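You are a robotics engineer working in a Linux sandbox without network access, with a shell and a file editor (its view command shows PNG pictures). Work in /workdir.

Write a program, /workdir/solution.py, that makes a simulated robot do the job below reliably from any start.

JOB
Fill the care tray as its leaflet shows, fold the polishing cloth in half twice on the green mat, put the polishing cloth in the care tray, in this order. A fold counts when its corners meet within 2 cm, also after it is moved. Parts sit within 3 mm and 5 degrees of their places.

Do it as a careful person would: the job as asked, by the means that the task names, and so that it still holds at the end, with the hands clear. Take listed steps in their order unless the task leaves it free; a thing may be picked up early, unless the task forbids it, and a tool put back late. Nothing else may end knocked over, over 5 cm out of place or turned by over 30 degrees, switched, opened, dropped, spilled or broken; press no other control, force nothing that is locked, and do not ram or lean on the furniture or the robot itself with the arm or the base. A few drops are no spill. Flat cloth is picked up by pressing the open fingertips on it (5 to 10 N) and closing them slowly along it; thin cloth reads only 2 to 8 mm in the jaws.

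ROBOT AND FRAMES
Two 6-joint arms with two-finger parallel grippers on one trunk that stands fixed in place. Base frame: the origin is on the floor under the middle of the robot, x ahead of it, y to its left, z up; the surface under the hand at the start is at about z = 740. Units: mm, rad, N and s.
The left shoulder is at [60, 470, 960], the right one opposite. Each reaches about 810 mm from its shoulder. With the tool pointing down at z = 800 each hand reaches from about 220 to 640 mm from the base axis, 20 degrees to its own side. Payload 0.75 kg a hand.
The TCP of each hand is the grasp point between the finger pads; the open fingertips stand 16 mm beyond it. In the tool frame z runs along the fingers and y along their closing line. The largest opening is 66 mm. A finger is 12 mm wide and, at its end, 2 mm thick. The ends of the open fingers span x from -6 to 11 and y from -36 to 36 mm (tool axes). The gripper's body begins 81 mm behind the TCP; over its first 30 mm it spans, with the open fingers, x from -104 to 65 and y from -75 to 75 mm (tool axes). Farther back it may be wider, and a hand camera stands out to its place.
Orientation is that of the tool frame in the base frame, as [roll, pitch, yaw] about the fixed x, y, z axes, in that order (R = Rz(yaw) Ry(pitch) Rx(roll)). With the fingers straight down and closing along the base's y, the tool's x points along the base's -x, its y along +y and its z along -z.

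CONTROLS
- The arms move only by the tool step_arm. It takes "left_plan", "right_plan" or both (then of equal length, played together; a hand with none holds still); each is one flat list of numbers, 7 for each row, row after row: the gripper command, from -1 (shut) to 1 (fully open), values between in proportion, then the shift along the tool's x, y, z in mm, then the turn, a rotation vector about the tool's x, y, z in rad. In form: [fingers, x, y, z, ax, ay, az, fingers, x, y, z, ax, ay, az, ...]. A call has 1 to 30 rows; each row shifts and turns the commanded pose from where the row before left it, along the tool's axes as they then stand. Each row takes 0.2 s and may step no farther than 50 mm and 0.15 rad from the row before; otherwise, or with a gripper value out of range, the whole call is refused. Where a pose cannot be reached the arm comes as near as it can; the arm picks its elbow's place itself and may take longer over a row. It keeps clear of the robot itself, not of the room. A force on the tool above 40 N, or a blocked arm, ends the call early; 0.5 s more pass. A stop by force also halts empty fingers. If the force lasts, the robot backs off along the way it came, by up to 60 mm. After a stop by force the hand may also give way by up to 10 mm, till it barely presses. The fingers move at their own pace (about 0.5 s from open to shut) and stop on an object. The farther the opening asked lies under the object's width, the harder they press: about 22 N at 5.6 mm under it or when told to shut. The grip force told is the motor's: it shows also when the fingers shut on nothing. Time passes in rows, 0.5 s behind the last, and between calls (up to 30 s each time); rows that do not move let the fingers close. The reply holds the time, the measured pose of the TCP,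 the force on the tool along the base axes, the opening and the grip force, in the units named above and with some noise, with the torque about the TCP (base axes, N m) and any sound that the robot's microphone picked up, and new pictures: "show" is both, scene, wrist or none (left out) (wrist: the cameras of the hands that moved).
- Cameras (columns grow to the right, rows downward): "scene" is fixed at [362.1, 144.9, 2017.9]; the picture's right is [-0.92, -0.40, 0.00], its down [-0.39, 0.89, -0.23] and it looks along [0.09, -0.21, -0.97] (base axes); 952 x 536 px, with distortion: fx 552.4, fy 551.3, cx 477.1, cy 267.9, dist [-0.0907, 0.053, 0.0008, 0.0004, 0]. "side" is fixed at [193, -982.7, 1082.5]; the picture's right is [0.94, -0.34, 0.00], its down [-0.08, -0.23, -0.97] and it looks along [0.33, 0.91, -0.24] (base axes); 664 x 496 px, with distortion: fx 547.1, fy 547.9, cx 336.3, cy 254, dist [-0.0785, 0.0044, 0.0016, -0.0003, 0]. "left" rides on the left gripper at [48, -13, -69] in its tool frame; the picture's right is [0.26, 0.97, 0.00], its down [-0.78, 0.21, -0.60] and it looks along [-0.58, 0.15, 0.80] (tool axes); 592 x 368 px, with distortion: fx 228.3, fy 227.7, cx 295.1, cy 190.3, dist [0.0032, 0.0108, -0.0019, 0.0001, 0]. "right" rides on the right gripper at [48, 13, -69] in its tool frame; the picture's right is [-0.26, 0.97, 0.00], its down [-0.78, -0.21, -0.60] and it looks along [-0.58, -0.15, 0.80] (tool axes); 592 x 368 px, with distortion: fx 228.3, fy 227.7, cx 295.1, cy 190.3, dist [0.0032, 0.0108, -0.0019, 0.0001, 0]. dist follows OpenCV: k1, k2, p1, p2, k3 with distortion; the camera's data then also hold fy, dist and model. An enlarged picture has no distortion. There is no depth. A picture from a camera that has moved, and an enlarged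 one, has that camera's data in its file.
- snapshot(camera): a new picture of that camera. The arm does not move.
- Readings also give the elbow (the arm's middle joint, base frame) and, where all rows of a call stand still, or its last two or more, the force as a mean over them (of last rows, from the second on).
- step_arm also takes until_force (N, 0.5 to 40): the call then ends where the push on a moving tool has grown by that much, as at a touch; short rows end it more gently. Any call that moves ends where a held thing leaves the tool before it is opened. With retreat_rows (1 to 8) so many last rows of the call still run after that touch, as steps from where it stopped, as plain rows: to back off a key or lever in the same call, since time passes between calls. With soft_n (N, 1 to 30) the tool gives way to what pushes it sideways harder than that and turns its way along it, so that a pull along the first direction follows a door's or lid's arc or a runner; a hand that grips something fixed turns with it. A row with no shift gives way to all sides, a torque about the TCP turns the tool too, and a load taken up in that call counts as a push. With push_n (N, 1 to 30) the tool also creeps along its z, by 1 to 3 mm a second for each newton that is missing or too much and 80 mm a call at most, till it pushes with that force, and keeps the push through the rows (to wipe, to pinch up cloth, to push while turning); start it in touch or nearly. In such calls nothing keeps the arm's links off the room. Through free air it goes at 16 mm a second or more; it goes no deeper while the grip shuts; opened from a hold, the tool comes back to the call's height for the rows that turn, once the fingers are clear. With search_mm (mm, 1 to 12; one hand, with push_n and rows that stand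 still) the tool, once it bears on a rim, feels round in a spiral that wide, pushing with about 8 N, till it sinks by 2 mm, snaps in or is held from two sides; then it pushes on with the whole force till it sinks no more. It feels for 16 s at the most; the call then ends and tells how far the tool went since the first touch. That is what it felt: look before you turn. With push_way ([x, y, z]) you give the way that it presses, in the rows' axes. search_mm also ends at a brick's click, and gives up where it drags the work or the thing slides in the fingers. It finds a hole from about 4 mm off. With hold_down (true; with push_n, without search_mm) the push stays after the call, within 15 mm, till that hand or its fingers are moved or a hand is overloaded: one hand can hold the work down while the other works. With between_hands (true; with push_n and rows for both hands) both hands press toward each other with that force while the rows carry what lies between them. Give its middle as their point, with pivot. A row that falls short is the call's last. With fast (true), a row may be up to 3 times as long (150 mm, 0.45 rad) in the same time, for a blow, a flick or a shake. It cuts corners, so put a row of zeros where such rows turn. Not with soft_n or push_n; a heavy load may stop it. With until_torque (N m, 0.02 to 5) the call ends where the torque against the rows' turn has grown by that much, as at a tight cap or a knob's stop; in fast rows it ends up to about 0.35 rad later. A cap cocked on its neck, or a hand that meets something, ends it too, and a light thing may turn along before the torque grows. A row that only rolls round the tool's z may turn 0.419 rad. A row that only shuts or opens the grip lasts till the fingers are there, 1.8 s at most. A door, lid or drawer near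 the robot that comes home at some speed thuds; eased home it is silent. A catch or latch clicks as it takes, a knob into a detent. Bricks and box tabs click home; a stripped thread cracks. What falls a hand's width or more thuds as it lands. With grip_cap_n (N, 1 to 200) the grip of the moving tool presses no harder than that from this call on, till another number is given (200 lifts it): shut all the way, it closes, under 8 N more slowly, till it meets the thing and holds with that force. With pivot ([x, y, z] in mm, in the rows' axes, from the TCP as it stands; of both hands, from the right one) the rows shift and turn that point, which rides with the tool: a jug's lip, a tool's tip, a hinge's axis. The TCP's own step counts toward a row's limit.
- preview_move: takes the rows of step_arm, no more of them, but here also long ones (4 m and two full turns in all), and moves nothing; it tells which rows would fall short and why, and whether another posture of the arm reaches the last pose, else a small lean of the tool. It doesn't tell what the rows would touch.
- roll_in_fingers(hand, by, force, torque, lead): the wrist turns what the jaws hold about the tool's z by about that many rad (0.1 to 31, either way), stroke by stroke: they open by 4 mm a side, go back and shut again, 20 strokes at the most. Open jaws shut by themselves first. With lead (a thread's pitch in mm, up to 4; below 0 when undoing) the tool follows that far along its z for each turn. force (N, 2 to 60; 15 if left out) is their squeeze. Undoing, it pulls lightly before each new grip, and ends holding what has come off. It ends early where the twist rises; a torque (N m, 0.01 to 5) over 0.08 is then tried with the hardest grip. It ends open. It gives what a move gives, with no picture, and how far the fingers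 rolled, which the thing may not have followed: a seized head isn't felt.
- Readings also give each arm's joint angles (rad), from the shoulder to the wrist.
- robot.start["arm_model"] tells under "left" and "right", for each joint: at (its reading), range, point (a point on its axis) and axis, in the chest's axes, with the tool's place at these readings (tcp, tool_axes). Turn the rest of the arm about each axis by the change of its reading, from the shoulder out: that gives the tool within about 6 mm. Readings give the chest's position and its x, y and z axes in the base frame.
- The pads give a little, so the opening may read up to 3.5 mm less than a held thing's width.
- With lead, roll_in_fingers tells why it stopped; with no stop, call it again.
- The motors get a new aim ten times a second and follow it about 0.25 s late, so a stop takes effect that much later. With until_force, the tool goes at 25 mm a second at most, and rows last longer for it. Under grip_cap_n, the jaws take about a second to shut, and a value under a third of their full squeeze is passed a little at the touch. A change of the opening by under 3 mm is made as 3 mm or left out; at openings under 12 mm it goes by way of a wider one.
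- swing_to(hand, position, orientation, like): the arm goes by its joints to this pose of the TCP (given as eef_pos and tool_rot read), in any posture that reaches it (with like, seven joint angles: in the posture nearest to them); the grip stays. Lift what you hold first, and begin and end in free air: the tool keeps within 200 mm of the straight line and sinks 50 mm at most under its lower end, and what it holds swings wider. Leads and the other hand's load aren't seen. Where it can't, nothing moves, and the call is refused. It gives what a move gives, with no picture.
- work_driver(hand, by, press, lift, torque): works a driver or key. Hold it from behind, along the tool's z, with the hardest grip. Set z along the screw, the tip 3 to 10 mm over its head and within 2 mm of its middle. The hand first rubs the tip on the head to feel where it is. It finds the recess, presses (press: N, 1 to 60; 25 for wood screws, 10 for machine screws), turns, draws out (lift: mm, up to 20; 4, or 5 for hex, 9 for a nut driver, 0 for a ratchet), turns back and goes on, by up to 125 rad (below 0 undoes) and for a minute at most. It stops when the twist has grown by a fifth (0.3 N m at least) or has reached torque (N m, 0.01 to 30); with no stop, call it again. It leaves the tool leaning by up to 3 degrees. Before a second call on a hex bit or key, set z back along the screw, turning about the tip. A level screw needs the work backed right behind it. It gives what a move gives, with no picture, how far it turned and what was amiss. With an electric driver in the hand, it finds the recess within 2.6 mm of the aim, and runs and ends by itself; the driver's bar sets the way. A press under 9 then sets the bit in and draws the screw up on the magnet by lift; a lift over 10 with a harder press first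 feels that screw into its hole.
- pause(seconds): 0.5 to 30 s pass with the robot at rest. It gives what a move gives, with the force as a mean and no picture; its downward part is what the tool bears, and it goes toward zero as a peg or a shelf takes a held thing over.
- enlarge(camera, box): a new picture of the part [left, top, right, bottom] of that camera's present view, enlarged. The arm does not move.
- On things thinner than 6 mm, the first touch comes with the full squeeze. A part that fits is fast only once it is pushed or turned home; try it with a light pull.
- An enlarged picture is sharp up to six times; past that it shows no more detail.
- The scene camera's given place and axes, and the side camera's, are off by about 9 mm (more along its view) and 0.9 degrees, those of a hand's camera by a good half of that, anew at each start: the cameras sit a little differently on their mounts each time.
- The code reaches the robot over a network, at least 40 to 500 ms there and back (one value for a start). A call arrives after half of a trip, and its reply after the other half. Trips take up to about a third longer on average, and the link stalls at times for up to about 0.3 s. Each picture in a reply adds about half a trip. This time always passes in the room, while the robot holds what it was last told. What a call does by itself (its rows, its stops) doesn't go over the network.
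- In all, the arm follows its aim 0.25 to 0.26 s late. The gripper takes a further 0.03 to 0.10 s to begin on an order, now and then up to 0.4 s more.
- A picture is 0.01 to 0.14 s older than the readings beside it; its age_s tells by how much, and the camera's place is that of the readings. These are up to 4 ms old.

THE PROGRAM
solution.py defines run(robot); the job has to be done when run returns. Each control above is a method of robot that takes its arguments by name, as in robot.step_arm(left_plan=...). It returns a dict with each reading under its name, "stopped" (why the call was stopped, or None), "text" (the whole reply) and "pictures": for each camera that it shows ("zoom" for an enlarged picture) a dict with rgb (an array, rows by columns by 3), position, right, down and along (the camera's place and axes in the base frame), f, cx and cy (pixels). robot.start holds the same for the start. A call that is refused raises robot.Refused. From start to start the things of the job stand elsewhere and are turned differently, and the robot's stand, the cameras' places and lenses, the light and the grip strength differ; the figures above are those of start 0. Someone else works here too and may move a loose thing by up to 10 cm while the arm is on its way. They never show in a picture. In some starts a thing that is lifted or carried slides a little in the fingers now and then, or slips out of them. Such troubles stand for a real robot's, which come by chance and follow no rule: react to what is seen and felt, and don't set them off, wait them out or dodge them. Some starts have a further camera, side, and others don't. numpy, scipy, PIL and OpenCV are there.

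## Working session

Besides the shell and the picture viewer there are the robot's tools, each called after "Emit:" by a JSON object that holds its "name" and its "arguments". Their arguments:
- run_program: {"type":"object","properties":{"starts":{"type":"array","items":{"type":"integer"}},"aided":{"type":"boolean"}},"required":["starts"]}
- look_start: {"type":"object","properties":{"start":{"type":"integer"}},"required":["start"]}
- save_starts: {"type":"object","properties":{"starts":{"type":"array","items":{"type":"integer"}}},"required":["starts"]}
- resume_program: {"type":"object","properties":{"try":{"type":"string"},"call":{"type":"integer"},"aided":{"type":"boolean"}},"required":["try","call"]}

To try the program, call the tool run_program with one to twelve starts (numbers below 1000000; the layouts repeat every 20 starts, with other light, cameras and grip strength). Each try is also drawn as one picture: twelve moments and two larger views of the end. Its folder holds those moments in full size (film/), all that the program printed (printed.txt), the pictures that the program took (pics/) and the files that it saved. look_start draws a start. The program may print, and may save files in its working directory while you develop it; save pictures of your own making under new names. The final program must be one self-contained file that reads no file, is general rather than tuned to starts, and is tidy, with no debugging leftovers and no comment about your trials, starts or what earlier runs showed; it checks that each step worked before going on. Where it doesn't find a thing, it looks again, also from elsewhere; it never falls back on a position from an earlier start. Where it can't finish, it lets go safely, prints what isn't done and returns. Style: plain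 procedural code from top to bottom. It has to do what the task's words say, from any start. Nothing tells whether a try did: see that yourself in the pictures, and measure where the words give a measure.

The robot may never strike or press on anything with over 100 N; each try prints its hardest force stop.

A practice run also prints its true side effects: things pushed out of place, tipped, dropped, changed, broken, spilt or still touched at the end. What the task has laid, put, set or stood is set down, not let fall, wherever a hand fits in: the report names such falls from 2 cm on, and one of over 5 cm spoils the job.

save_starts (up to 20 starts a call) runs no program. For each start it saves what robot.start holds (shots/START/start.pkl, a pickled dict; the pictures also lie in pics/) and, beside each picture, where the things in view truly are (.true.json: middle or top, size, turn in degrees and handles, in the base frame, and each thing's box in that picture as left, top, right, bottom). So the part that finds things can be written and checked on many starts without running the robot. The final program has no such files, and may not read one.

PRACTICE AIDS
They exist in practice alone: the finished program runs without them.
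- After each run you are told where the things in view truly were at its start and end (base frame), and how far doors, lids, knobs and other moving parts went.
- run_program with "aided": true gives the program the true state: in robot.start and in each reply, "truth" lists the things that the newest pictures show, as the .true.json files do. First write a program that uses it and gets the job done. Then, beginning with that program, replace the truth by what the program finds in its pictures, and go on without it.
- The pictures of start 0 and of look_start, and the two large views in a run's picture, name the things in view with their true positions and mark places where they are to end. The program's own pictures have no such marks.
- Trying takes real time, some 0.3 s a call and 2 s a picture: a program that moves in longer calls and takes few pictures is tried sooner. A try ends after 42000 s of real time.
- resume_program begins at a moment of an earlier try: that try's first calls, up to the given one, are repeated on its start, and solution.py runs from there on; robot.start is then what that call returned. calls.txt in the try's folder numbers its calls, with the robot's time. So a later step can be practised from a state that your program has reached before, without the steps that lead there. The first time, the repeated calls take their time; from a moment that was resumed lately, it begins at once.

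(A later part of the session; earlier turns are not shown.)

```bash
cd /workdir; cat s6_cloth.py
```

```text
# ---------------------------------------------------------------- seeing the cloth

def cloth_points(w, view, middle, half, step):
    """The points of a level grid that the cloth covers in this picture."""
    grid = ground_grid(middle, half, step, bench_z(w) + CLOTH_TOP)
    patch = ndimage.binary_opening(is_cloth(w, view, grid), np.ones((3, 3)))
    return grid[ndimage.binary_fill_holes(largest_patch(ndimage.binary_closing(patch, iterations=round(5 / step))))]


def cloth_outline(w, middle, half):
    """The corners of the cloth within this part of the bench (near left, near right, far right, far left), and its points."""
    points = cloth_points(w, look(w, "scene", ground_grid(middle, half, 20, middle[2]).reshape(-1, 3)), middle, half, 0.7)
    if len(points) < 3000:
        raise Setback("the cloth was not found")
    yaw = wrap(np.radians(cv2.minAreaRect(points[:, :2].astype(np.float32))[2]), np.pi / 2)
    corners = np.array([points[(points @ heading(yaw + np.radians(angle))).argmax()] for angle in (135, -135, -45, 45)])
    note('   cloth', carry(np.linalg.inv(mat_pose(w)), corners)[:, :2].round().astype(int).tolist(), 'area', round(len(points) * 0.49 / 100))
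    return corners, points


def see_cloth(w):
    """Find the whole cloth, with both hands out of the way."""
    for hand in HANDS:
        park(w, hand)
    points = cloth_points(w, look(w, "scene"), mat_pose(w)[:3, 3], (350, 600), 3)
    if len(points) < 300:
        raise Setback("the cloth was not found")
    return cloth_outline(w, (points.min(0) + points.max(0)) / 2, np.ptp(points, axis=0)[:2] / 2 + 25)


def cloth_shape(w, corners, points):
    """How far the work on the cloth has come, going by its outline."""
    share = len(points) * 0.7 ** 2 / CLOTH_SIZE ** 2
    width, depth = (np.linalg.norm(corners[[0, 2]] - corners[others], axis=1).mean() / CLOTH_SIZE for others in ([1, 3], [3, 1]))
    in_tray = carry(np.linalg.inv(tray_pose(w)), points)
    if share > 0.8:
        return "flat"
    if 0.4 < share < 0.6 and width > 0.88 and depth < 0.62:
        return "folded once"
    if 0.18 < share < 0.34 and max(width, depth) < 0.65:
        inside = (np.abs(in_tray[:, :2]) < np.add(TRAY_HALF, 3)).all(1) & (in_tray[:, 0] > INSERT_END - 10)
        return "in the tray" if inside.mean() > 0.97 else "folded twice"
    return "rumpled"


def check_unmoved(w, points):
    """Make sure that no cloth shows outside the place where it was seen."""
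    grid = ground_grid((points.min(0) + points.max(0)) / 2, np.ptp(points, axis=0)[:2] / 2 + 50, 2, points[0, 2])
    yellow = grid[ndimage.binary_opening(is_cloth(w, look(w, "scene", grid[::10, ::10].reshape(-1, 3)), grid), np.ones((3, 3)))]
    outside = (cKDTree(points[::7]).query(yellow)[0] > 7).sum() * 2 ** 2
    note('   outside', outside)
    if outside > 600:
        raise Setback("the cloth has been moved")


def on_outline(points, spot, inward):
    """This spot, moved along `inward` onto the mat at the cloth's outermost edge."""
    near = points[np.abs((points - spot) @ np.cross(UP, inward)) < 10]
    return spot + inward * ((near - spot) @ inward).min() + UP * (MAT_TOP - CLOTH_TOP)


def leftward_of(w, corners):
    """The way across the twice folded cloth from its open side: as it was folded, unless it has been turned since."""
    seen = unit(corners[[0, 3]].mean(0) - corners[[1, 2]].mean(0))
    return w.leftward if seen @ w.leftward > 0.995 else seen


def open_corner(w, corners, points, inward):
    """A frame on the mat at the cloth's far right corner, with x pointing away along its right edge and y inward."""
    far, near = np.cross(inward, UP), points[np.linalg.norm(points - corners[2], axis=1) < 45]
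    return frame(far * (near @ far).max() + inward * (near @ inward).min() + UP * (bench_z(w) + MAT_TOP), np.c_[far, inward, UP])


def read_layers(w, view, corner):
    """Seen from outside, each layer's hem is a step from dark to bright, and the top layer's is the innermost.

    Returns the top layer's corner, and how far inward the next hem lies, both from the outermost corner."""
    local = ground_grid((-18, 20), (32, 36), 0.25, 5)
    xs, ys, grid = local[:, 0, 0], local[0, :, 1], carry(corner, local)
    cloth = largest_patch(ndimage.binary_opening(is_cloth(w, view, grid), iterations=4))
    shade = np.nan_to_num(colours_at(view, grid)[..., :2].mean(-1))
    sharp, soft = (ndimage.gaussian_filter(shade, (4, width), order=(0, 1)) for width in (1.6, 8))
    labels, _ = ndimage.label((sharp - soft > 0.01) & ndimage.binary_dilation(cloth, iterations=5))
    hems = np.isin(labels, [label for label, (rows, _) in enumerate(ndimage.find_objects(labels), 1) if np.ptp(xs[rows]) > 12])
    innermost = np.where(hems, ys, -99).max(1)
    end = np.argmax(np.r_[(np.diff(innermost) < -2) & (xs[1:] > -30), True]) - 4
    if innermost[end] == -99 or cloth[-1].any() or cloth[:, 0].any():
        raise Setback("the cloth's corner is not where it was")
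    outermost = np.array([xs[cloth.any(1)].max(), ys[cloth[xs > -25].any(0)].min()])
    second = ys[hems[end - 20] & (ys < innermost[end - 20] - 3.5)].max(initial=outermost[1])
    return (xs[end], innermost[end] - 2.7) - outermost, max(0, second - 1.5 - outermost[1])


# ---------------------------------------------------------------- gripping the cloth

def can_follow(w, hand, poses, gap):
    """Whether the arm can pass through these poses with the hand's body clear of everything."""
    points = hand_points(gap)
    body = points[points[:, 2] < -20]
    way = [nudged(a, difference(b, a) * share) for a, b in zip(poses, poses[1:]) for share in np.linspace(0, 1, 2 + int(np.linalg.norm(difference(b, a)[:3]) / 15))]
    return (within_reach(w, hand, poses[0]) and all(reach_to_spare(w, hand, pose, True) > 12 for pose in way)
            and all(room_around(w, carry(pose, body)) > 7 for pose in way[::2]))


def pressing(w, hand, force):
    """The options for pressing down, and a little toward the shoulder, or the soft arm would skid outward."""
    pose = true_pose(w, hand)
    way = unit(-UP - 0.45 * heading(bearing(pose[:3, 3] - w.arms[hand].shoulder))) @ pose[:3, :3]
    return dict(push_n=force, push_way=[float(value) for value in way])


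def hover(w, hand, pose, opening):
    w.arms[hand].gap, above = opening, shifted(pose, UP * 18)
    if np.linalg.norm(difference(above, true_pose(w, hand))[:3]) > 8:
        travel(w, hand, above)


def land(w, hand, pose):
    """Bring the hovering fingertips down on this pose till they touch, and again if they are off it."""
    aim = pose
    for attempt in range(4):
        if attempt:
            glide(w, {hand: [shifted(true_pose(w, hand), UP * 35), shifted(aim, UP * 18)]}, 8)
        glide(w, {hand: [shifted(aim, UP * 7)]}, 4)
        glide(w, {hand: [shifted(aim, -UP * 5)]}, 3, until_force=4)
        miss = (true_pose(w, hand) - pose)[:3, 3] * [1, 1, 0]
        note('   land', hand, (miss @ pose[:3, :2]).round(1))
        if (np.abs(miss @ pose[:3, :2]) < (3.5, 2.2)).all():
            return
        aim = shifted(aim, -0.6 * miss)


def shut_on_cloth(w, hand, thinnest, thickest, force):
    """Ease the push, so that the fingers can slide, and shut them fully. Returns whether they hold cloth as they should."""
    arm = w.arms[hand]
    note('   closed', w.reading[hand + "_finger_gap"], round(w.reading[hand + '_finger_force']))
    waiting = w.reading[hand + "_finger_gap"] * (w.reading[hand + "_finger_force"] < 5)
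    set_gap(w, {hand: [waiting] * 3 + [0, 0]}, **pressing(w, hand, force))
    if w.reading[hand + "_finger_force"] < 15 or w.reading[hand + "_finger_gap"] > thickest:
        note('   weak', w.reading[hand + "_finger_gap"], w.reading[hand + "_finger_force"])
        set_gap(w, {hand: [w.reading[hand + "_finger_gap"] + 4.5, 0, 0]})
    note('   shut', w.reading[hand + "_finger_gap"], round(w.reading[hand + '_finger_force']))
    if not thinnest < w.reading[hand + "_finger_gap"] < thickest:
        set_gap(w, {hand: [30, 30]})
        return False
    arm.load, arm.trail = w.reading[hand + "_finger_gap"], [true_pose(w, hand)]
    return True


def pinch(w, hand, pose):
    """Press the open fingertips on flat cloth and close them slowly along it."""
    for opening in PINCH_OPENINGS:
        hover(w, hand, pose, opening)
        land(w, hand, pose)
        gaps = [*closing(opening, 10.5), 0, 0]
        play(w, {hand: [true_pose(w, hand)] * len(gaps)}, {hand: gaps}, **pressing(w, hand, 9.0))
        if shut_on_cloth(w, hand, 1.2, 5.5, 1.0):
            return
    raise Setback(f"the {hand} hand did not get the cloth")


def fingertips(w, hand, inward):
    """The outer and the inner fingertip."""
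    tips = carry(true_pose(w, hand), [(0, side * w.reading[hand + "_finger_gap"] / 2, 0) for side in (1, -1)])
    return tips[np.argsort(tips @ inward)]


def rocked(pin, inward, axes, gap, climb):
    """The pose with the inner fingertip at `pin`, and by `climb` higher than the outer one."""
    tilt = turn(np.cross(inward, UP) * np.arcsin(climb / gap))
    return frame(pin - tilt @ inward * gap / 2, tilt @ axes)


def closing(first, last):
    """Openings from the first to the last, in steps that the gripper does not leave out."""
    return np.linspace(first, last, 1 + int((first - last) / 3.3))


def rock(w, hand, inward, floor, steps, force, shut=False):
    """While pressing, close toward the inner fingertip, with the outer one at the height `floor`.

    A step gives the opening, how much higher the inner tip is, and how far it is aimed inward.
    Returns the height at which the outer tip ends."""
    outer, inner = fingertips(w, hand, inward)
    level = turn(np.cross(UP, inward) * np.arcsin(unit(inner - outer)[2])) @ true_pose(w, hand)[:3, :3]
    track = [rocked(np.r_[inner[:2], floor + climb] + inward * ahead, inward, level, gap, climb) for gap, climb, ahead in steps]
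    play(w, {hand: track + track[-1:] * 2 * shut}, {hand: [step[0] for step in steps] + [0, 0] * shut}, **pressing(w, hand, force))
    return fingertips(w, hand, inward)[0, 2]


def scoop_pose(edge, inward, axes, layers, opening):
    """The pose in which a scoop at this point of the lowest layer's edge begins, with the inner fingertip down."""
    return rocked(edge + inward * (SCOOP_DEPTHS[layers] + 3.5) + UP * LAYER * layers, inward, axes, opening, LAYER * layers - 2.5)


def scoop(w, hand, points, edge, inward, axes, layers, opening):
    """Take all layers at their edge, and lift it a little.

    The inner fingertip feels how thick they are. The outer one slides along the mat up to them.
    Then the inner one pins them, so that they rise into a ridge, and comes off before the fingers shut on that."""
    hover(w, hand, scoop_pose(edge, inward, axes, layers, opening), opening)
    check_unmoved(w, points)
    land(w, hand, scoop_pose(edge, inward, axes, layers, opening))
    where = lambda tag: note('  ', tag, ((fingertips(w, hand, inward) - edge) @ inward).round(1), (fingertips(w, hand, inward)[:, 2] - bench_z(w) - MAT_TOP).round(1), w.reading[hand + '_force'][2]) or _close(w, hand)
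    set_gap(w, {hand: [opening] * 5}, **pressing(w, hand, 3.5))
    where('felt')
    top, thick, clear, depth = fingertips(w, hand, inward)[1, 2], LAYER * layers, 6.0, SCOOP_DEPTHS[layers]
    floor = rock(w, hand, inward, top - thick, [(gap, clear, 0) for gap in [*closing(opening, depth), depth]], 3.5)
    thick, slack = np.clip(top - floor, 0.6 * thick, 1.6 * thick), 0.3 * layers - 0.8
    where(f'jog {top - floor:.1f}')
    lack = np.clip(depth - (fingertips(w, hand, inward)[1] - edge) @ inward, -5, 4)
    lack *= abs(lack) > 1.5 and layers == 4
    gaps = [depth + 2 * lack] * 2 + list(closing(depth + 2 * lack, 14.6)) + [14.6]
    steps = [(gap, thick + np.interp(gap, (14.6, 18, 25), (2.5, 0.9 + slack, slack)), lack + np.clip(1.5 * k - 3, 0, {2: 0.5, 4: 3}[layers])) for k, gap in enumerate(gaps)]
    rock(w, hand, inward, floor, [(gaps[0], clear, lack)] + steps, 9.0, shut=layers == 2 or _start_no() % 2 == 0)
    where('swept')
    if not shut_on_cloth(w, hand, *{2: (1.2, 8.6, 2.5), 4: (3.25, 8.6, 1.0)}[layers]):
        raise Setback(f"the {hand} hand did not get the cloth")
    _close(w, hand)
    glide(w, {hand: [shifted(true_pose(w, hand), UP * 15 + inward * 4)]}, 8)
    note('   lifted', w.reading[hand + '_finger_gap'], round(w.reading[hand + '_finger_force']))


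def release(w, paths, opening):
    """Open the fingers only a little, so that the layers stay, and take them away through these poses."""
    set_gap(w, {hand: np.linspace(opening / 2.7, opening, 4) for hand in paths})
    glide(w, paths, 12)


def put_cloth_back(w):
    """Each hand that still holds the cloth goes back the way that it came, and lets go."""
    holders = [hand for hand in HANDS if w.arms[hand].load and not w.arms[hand].holds]
    if holders:
        count = min(len(w.arms[hand].trail) for hand in holders)
        try:
            glide(w, {hand: w.arms[hand].trail[:0:-1][:count - 1] + [shifted(w.arms[hand].trail[0], UP * 5)] for hand in holders}, 12)
        finally:
            release(w, {hand: [true_pose(w, hand) @ frame(UP * -40)] for hand in holders}, 26)


# ---------------------------------------------------------------- folding

def first_way(w, hand, grip, half, offset):
    """The price of the least leaning poses by which a hand takes its end of the middle line to the front, and these."""
    side = SIDE[hand]
    for price, first, last in sorted((abs(first - 20) + abs(last - 20) + abs(first - last), first, last)
                                     for first in range(16, 45, 4) for last in range(4, 29, 4)):
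        poses = [mat_pose(w) @ frame(offset + (x, side * (half - ease), z), turn([0, -np.radians(tilt), 0]) @ hand_axes(
            -side * np.pi / 2, np.radians(np.interp(x, (-60, 10), (last, first))))) for x, z, tilt, ease in FIRST_FOLD]
        poses = [grip @ frame(0, turn([0, -np.radians(first), 0]))] + poses[:-1] + [poses[-2] @ frame(UP * -35), poses[-1]]
        if can_follow(w, hand, poses, 30):
            return price, poses
    return np.inf, None


def plan_first_fold(w, corners):
    """Each hand's poses for the first fold, placed so that the later steps are within reach too."""
    middles = {"left": corners[[0, 3]].mean(0), "right": corners[[1, 2]].mean(0)}
    across, leftward = unit(middles["left"] - middles["right"]), mat_pose(w)[:3, 1]
    size = np.linalg.norm(corners[[0, 1]] - corners[[3, 2]], axis=1).mean()
    grips = {hand: frame(middles[hand] - side * PINCH_INSET * across, hand_axes(bearing(-side * across))) for hand, side in SIDE.items()}
    best = (np.inf, None)
    for shift in (10, 20, 0, -10, -20):
        offset = np.array([max(-10, NEAREST_CREASE - w.state[0] - FIRST_FOLD[-2][0]), shift, 0])
        middle = carry(mat_pose(w), offset + (FIRST_FOLD[-2][0] + 56, 0, MAT_TOP))
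        later = second_way(w, middle + leftward * 144, -leftward, 288)[0] + 2 * np.degrees(stowing_way(w, middle - leftward * 144, leftward, 0, SCOOP_OPENING)[0])
        if later < best[0]:
            ways = {hand: first_way(w, hand, grips[hand], size / 2 - PINCH_INSET + 5, offset) for hand in HANDS}
            price = later + sum(price for price, _ in ways.values()) + abs(shift - 14) / 2
            note('   plan', offset, round(later, 1), [price for price, _ in ways.values()])
            best = min(best, (price, {hand: poses for hand, (_, poses) in ways.items()}), key=lambda plan: plan[0])
    if best[1] is None:
        raise Stuck("the cloth is out of reach")
    return best[1]


def fold_first(w, corners, points):
    """Pinch both ends of the middle line, lift till the halves hang together, and lay them down toward the robot."""
    ways = plan_first_fold(w, corners)
    for hand in HANDS:
        hover(w, hand, ways[hand][0], PINCH_OPENINGS[0])
    check_unmoved(w, points)
    for hand in HANDS:
        pinch(w, hand, ways[hand][0])
    glide(w, {hand: [shifted(true_pose(w, hand), UP * 90), ways[hand][1]] for hand in HANDS}, 15)
    note('   hang', np.linalg.norm((true_pose(w, 'left') - true_pose(w, 'right'))[:3, 3]).round(1), [w.reading[h + k] for h in HANDS for k in ('_finger_gap', '_finger_force')])
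    _hang(w)
    glide(w, {hand: ways[hand][1:6] for hand in HANDS}, 12)
    glide(w, {hand: ways[hand][6:7] for hand in HANDS})
    release(w, {hand: [true_pose(w, hand) @ frame(UP * -35), ways[hand][-1]] for hand in HANDS}, 22)


def folding_poses(w, goal, inward, lean, tilt):
    """Poses that carry the gripped edge over to the point `goal` of the other one. The last two unroll the hem."""
    steps = [(243, 40, 0.15), (203, 78, 0.35), (153, 105, 0.55), (100, 72, 0.8), (50, 18, 1), (29, 38, 1), (14, 53, 1)]
    return [frame(goal - back * inward + UP * z, hand_axes(bearing(inward) + np.pi / 2, *np.radians([lean, -tilt * share])))
            for back, z, share in steps]


def second_way(w, edge, inward, length):
    """The best way to fold this edge of the strip over: its price, hand, lean, tilt, and how far the strip is first pulled back."""
    ways = [(1.5 * lean + abs(tilt + 12) + pull / 10, hand, lean, tilt, pull) for lean in (0, 6, 12, 18, 24, 30)
            for hand, tilts, pulls in (("left", range(0, 37, 6), (0, 30, 60, 90)), ("right", (-12, 0, 12), (0,))) for tilt in tilts for pull in pulls]
    for price, hand, lean, tilt, pull in sorted(ways):
        first = scoop_pose(edge, inward, hand_axes(bearing(inward) + np.pi / 2, np.radians(lean)), 2, SCOOP_OPENING)
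        last = rocked(edge + inward * 40, inward, hand_axes(bearing(inward) + np.pi / 2, np.radians(lean)), 14.6, 4.5)
        goal = edge + (length - pull) * inward
        swept = carry(frame(edge - inward * pull + UP * 10, first[:3, :3]), [(x, 0, 0) for x in range(-80, 81, 20)])
        if (within_reach(w, "right", frame(goal, hand_axes(0.0))) or not pull) and (not pull or room_around(w, swept) > 10) and can_follow(
                w, hand, [first, last] + folding_poses(w, goal, inward, lean, tilt), 50):
            return price, hand, lean, tilt, pull
    return np.inf, None, 0, 0, 0


def fold_second(w, corners, points):
    """Scoop up the middle of the left edge, both layers, and carry it over to the right one."""
    inward = unit(corners[2] - corners[3])
    edge, goal = on_outline(points, corners[[0, 3]].mean(0), inward), on_outline(points, corners[[1, 2]].mean(0), -inward)
    _, hand, lean, tilt, pull = second_way(w, edge, inward, (goal - edge) @ inward)
    if hand is None:
        raise Stuck("the folded cloth is out of reach")
    note('fold 2:', hand, 'lean', lean, 'tilt', tilt, 'pull', pull, 'length', round((goal - edge) @ inward))
    scoop(w, hand, points, edge, inward, hand_axes(bearing(inward) + np.pi / 2, np.radians(lean)), 2, SCOOP_OPENING)
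    aside = (true_pose(w, hand)[:3, 3] - edge) @ np.cross(UP, inward)
    if pull:
        glide(w, {hand: [shifted(true_pose(w, hand), -inward * pull - UP * 3)]}, 10)
        corners, points = cloth_outline(w, goal - inward * (pull + 40), (100, 90))
        inward = unit((corners[[1, 2]].mean(0) + aside * np.cross(UP, inward) - true_pose(w, hand)[:3, 3]) * [1, 1, 0])
        before, goal = goal, on_outline(points, corners[[1, 2]].mean(0), -inward)
        note('   pulled', (goal - before).round(), 'yaw', np.degrees(bearing(inward)).round(1), 'taut', ((goal - true_pose(w, hand)[:3, 3]) @ inward).round(1)); _judge(w, 'FOLD1')
    w.lower_edge, w.leftward, w.overhang = goal, -inward, None
    spare = 10 * (w.reading[hand + "_finger_gap"] < 3.6)
    poses = folding_poses(w, goal + aside * np.cross(UP, inward) - spare * inward, inward, lean, tilt)
    glide(w, {hand: poses[:-2]}, 12)
    note('   laid', (true_pose(w, hand) - poses[-3])[:3, 3].round(), w.reading[hand + '_finger_gap'])
    set_gap(w, {hand: np.linspace(12, 32, 4)})
    glide(w, {hand: poses[-2:]}, 12)


def leaning_to_reach(w, base, spot, yaw):
    """The least leaning pose in which the right hand reaches this spot of the frame `base`."""
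    for lean in np.radians(np.arange(0, 43, 6)):
        pose = base @ frame(spot, hand_axes(yaw, lean))
        if can_follow(w, "right", [pose, shifted(pose, UP * 30)], w.arms["right"].gap):
            return pose
    raise Setback("the cloth's corner is out of reach")


def drag(w, spot, shift, corner):
    """Slide the upper layers over the lower ones, under the shut fingertips of the right hand."""
    hand = "right"
    w.arms[hand].gap = 0.0
    pose = leaning_to_reach(w, corner, spot, 0)
    travel(w, hand, shifted(pose, UP * 22))
    glide(w, {hand: [shifted(pose, UP * 14)]}, 4)
    glide(w, {hand: [pose]}, 3, until_force=3)
    first = true_pose(w, hand)
    goal = true_pose(w, hand)[:3, 3] + shift
    for _ in range(3):
        rest = (goal - true_pose(w, hand)[:3, 3]) * [1, 1, 0]
        if rest @ unit(shift) < 2.5:
            break
        glide(w, {hand: [shifted(true_pose(w, hand), rest + 4 * unit(rest) + 2 * corner[:3, 0])]}, 3, **pressing(w, hand, 2.0))
        note('   drawn', (shift @ corner[:3, :2]).round(), ((true_pose(w, hand) - first)[:3, 3] @ corner[:3, :3]).round(1), 'z', round(first[2, 3] - corner[2, 3], 1))
    glide(w, {hand: [shifted(true_pose(w, hand), UP * 30)]}, 8)


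def square_cloth(w):
    """Look at the four corners from close by. If they lie apart, slide the upper two toward the lower two."""
    corners, points = see_cloth(w)
    if w.overhang is None:
        unmoved = np.linalg.norm(w.lower_edge + 75 * w.leftward - corners.mean(0)) < 25
        w.overhang = np.clip((w.lower_edge - on_outline(points, w.lower_edge, w.leftward)) @ w.leftward, -3, 30) if unmoved else 0.0
    for attempt, enough in enumerate((13, 17, 20, np.inf)):
        corner = open_corner(w, corners, points, leftward_of(w, corners))
        if attempt: _judge(w, f'FOLD2 sq{attempt}')
        w.arms["right"].gap = OPEN
        travel(w, "right", leaning_to_reach(w, corner, (-22, 15, 50), np.pi / 2))
        view = look(w, "right", carry(corner, [(x, y, z) for x in (-60, 14) for y in (-16, 56) for z in (0, 12)]))
        _keep_corner(w, view, corner, attempt)
        top, second = read_layers(w, view, corner)
        short, beyond = top[1] - max(0, w.overhang), max(0, w.overhang) - second
        apart = np.hypot(top[0], max(short, beyond + 4))
        shift = np.array([max(0, -6 - top[0]), min(1 + (beyond - short) / 2, np.inf if beyond > 12 else 0), 0])
        note('   layers', top, round(second, 1), 'overhang', round(w.overhang, 1), 'shift', shift[:2].round(), 'apart', round(apart, 1))
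        if apart < enough or np.linalg.norm(shift) < 3.5:
            break
        drag(w, (top[0] - 28, top[1] + 25, 0), corner[:3, :3] @ shift, corner)
        w.overhang -= max(0, shift[1])
        corners, points = see_cloth(w)
    if apart > 20:
        print("The cloth's corners could not be brought within 2 cm of each other.")


def stowing_way(w, edge, inward, aside, opening):
    """The least lean with which the right hand can take the folded cloth to the bay, and its poses."""
    yaw = bearing(inward) - np.pi / 2
    lifts = [(45, 45, 12), (65, 100, 15), (60, 160, 15)]
    steps = [(55, 160, 15), (58, 112, 17), (26, 80, 20), (-12, 56, 22), (-46, 38, 22)]
    for lean in np.radians([0, 6, 12, 18, 24, 30, 38]):
        poses = [scoop_pose(edge, inward, hand_axes(yaw, lean), 4, opening)] + [
            frame(edge + along * inward + UP * z, hand_axes(yaw, lean, np.radians(tilt))) for along, z, tilt in lifts] + [
            tray_pose(w) @ frame((BAY_MIDDLE[0] + aside, y, TRAY_FLOOR + z), hand_axes(0, lean, np.radians(tilt))) for y, z, tilt in steps]
        if can_follow(w, "right", poses[:4], opening) and can_follow(w, "right", poses[3:], 32):
            return lean, poses
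    return np.inf, None


def stow_cloth(w, corners, points):
    """Scoop up all four layers at their open side, let them hang over the bay and lay them down in it."""
    hand, inward = "right", leftward_of(w, corners)
    edge = on_outline(points, corners[[1, 2]].mean(0) + np.cross(inward, UP), inward) + w.overhang * inward
    opening, aside = min(OPEN, SCOOP_OPENING + max(0, w.overhang - 3)), (edge - corners.mean(0)) @ np.cross(inward, UP)
    see_tray(w)
    lean, poses = stowing_way(w, edge, inward, aside, opening)
    if poses is None:
        raise Stuck("the folded cloth is out of reach")
    note('carry: lean', np.degrees(lean).round(), 'overhang', round(w.overhang, 1))
    planned = tray_pose(w)
    scoop(w, hand, points, edge, inward, hand_axes(bearing(inward) - np.pi / 2, lean), 4, opening)
    glide(w, {hand: poses[1:4]}, 15)
    track_tray(w)
    note('   tray', difference(tray_pose(w), planned)[[0, 1, 5]] * [1, 1, 57])
    poses = [tray_pose(w) @ np.linalg.inv(planned) @ pose for pose in poses]
    glide(w, {hand: poses[4:5]}, 15)
    note('   over', w.reading[hand + '_finger_gap'])
    glide(w, {hand: poses[5:]}, 10)
    release(w, {hand: [true_pose(w, hand) @ frame(UP * -60)]}, 32)


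def change_cloth(w, work, before, after):
    """Do this work on the cloth, if it has the shape for it, and see what has come of it."""
    corners, points = see_cloth(w)
    if cloth_shape(w, corners, points) == before:
        try:
            work(w, corners, points)
        finally:
            put_cloth_back(w)
        corners, points = see_cloth(w)
    shape = cloth_shape(w, corners, points)
    _judge(w, {'folded once': 'FOLD1', 'folded twice': 'FOLD2', 'in the tray': 'BAY'}[after])
    if shape == before:
        raise Setback(f"the cloth is still {before}")
    if shape != after:
        raise Stuck(f"the cloth is {shape} instead of {after}")
```

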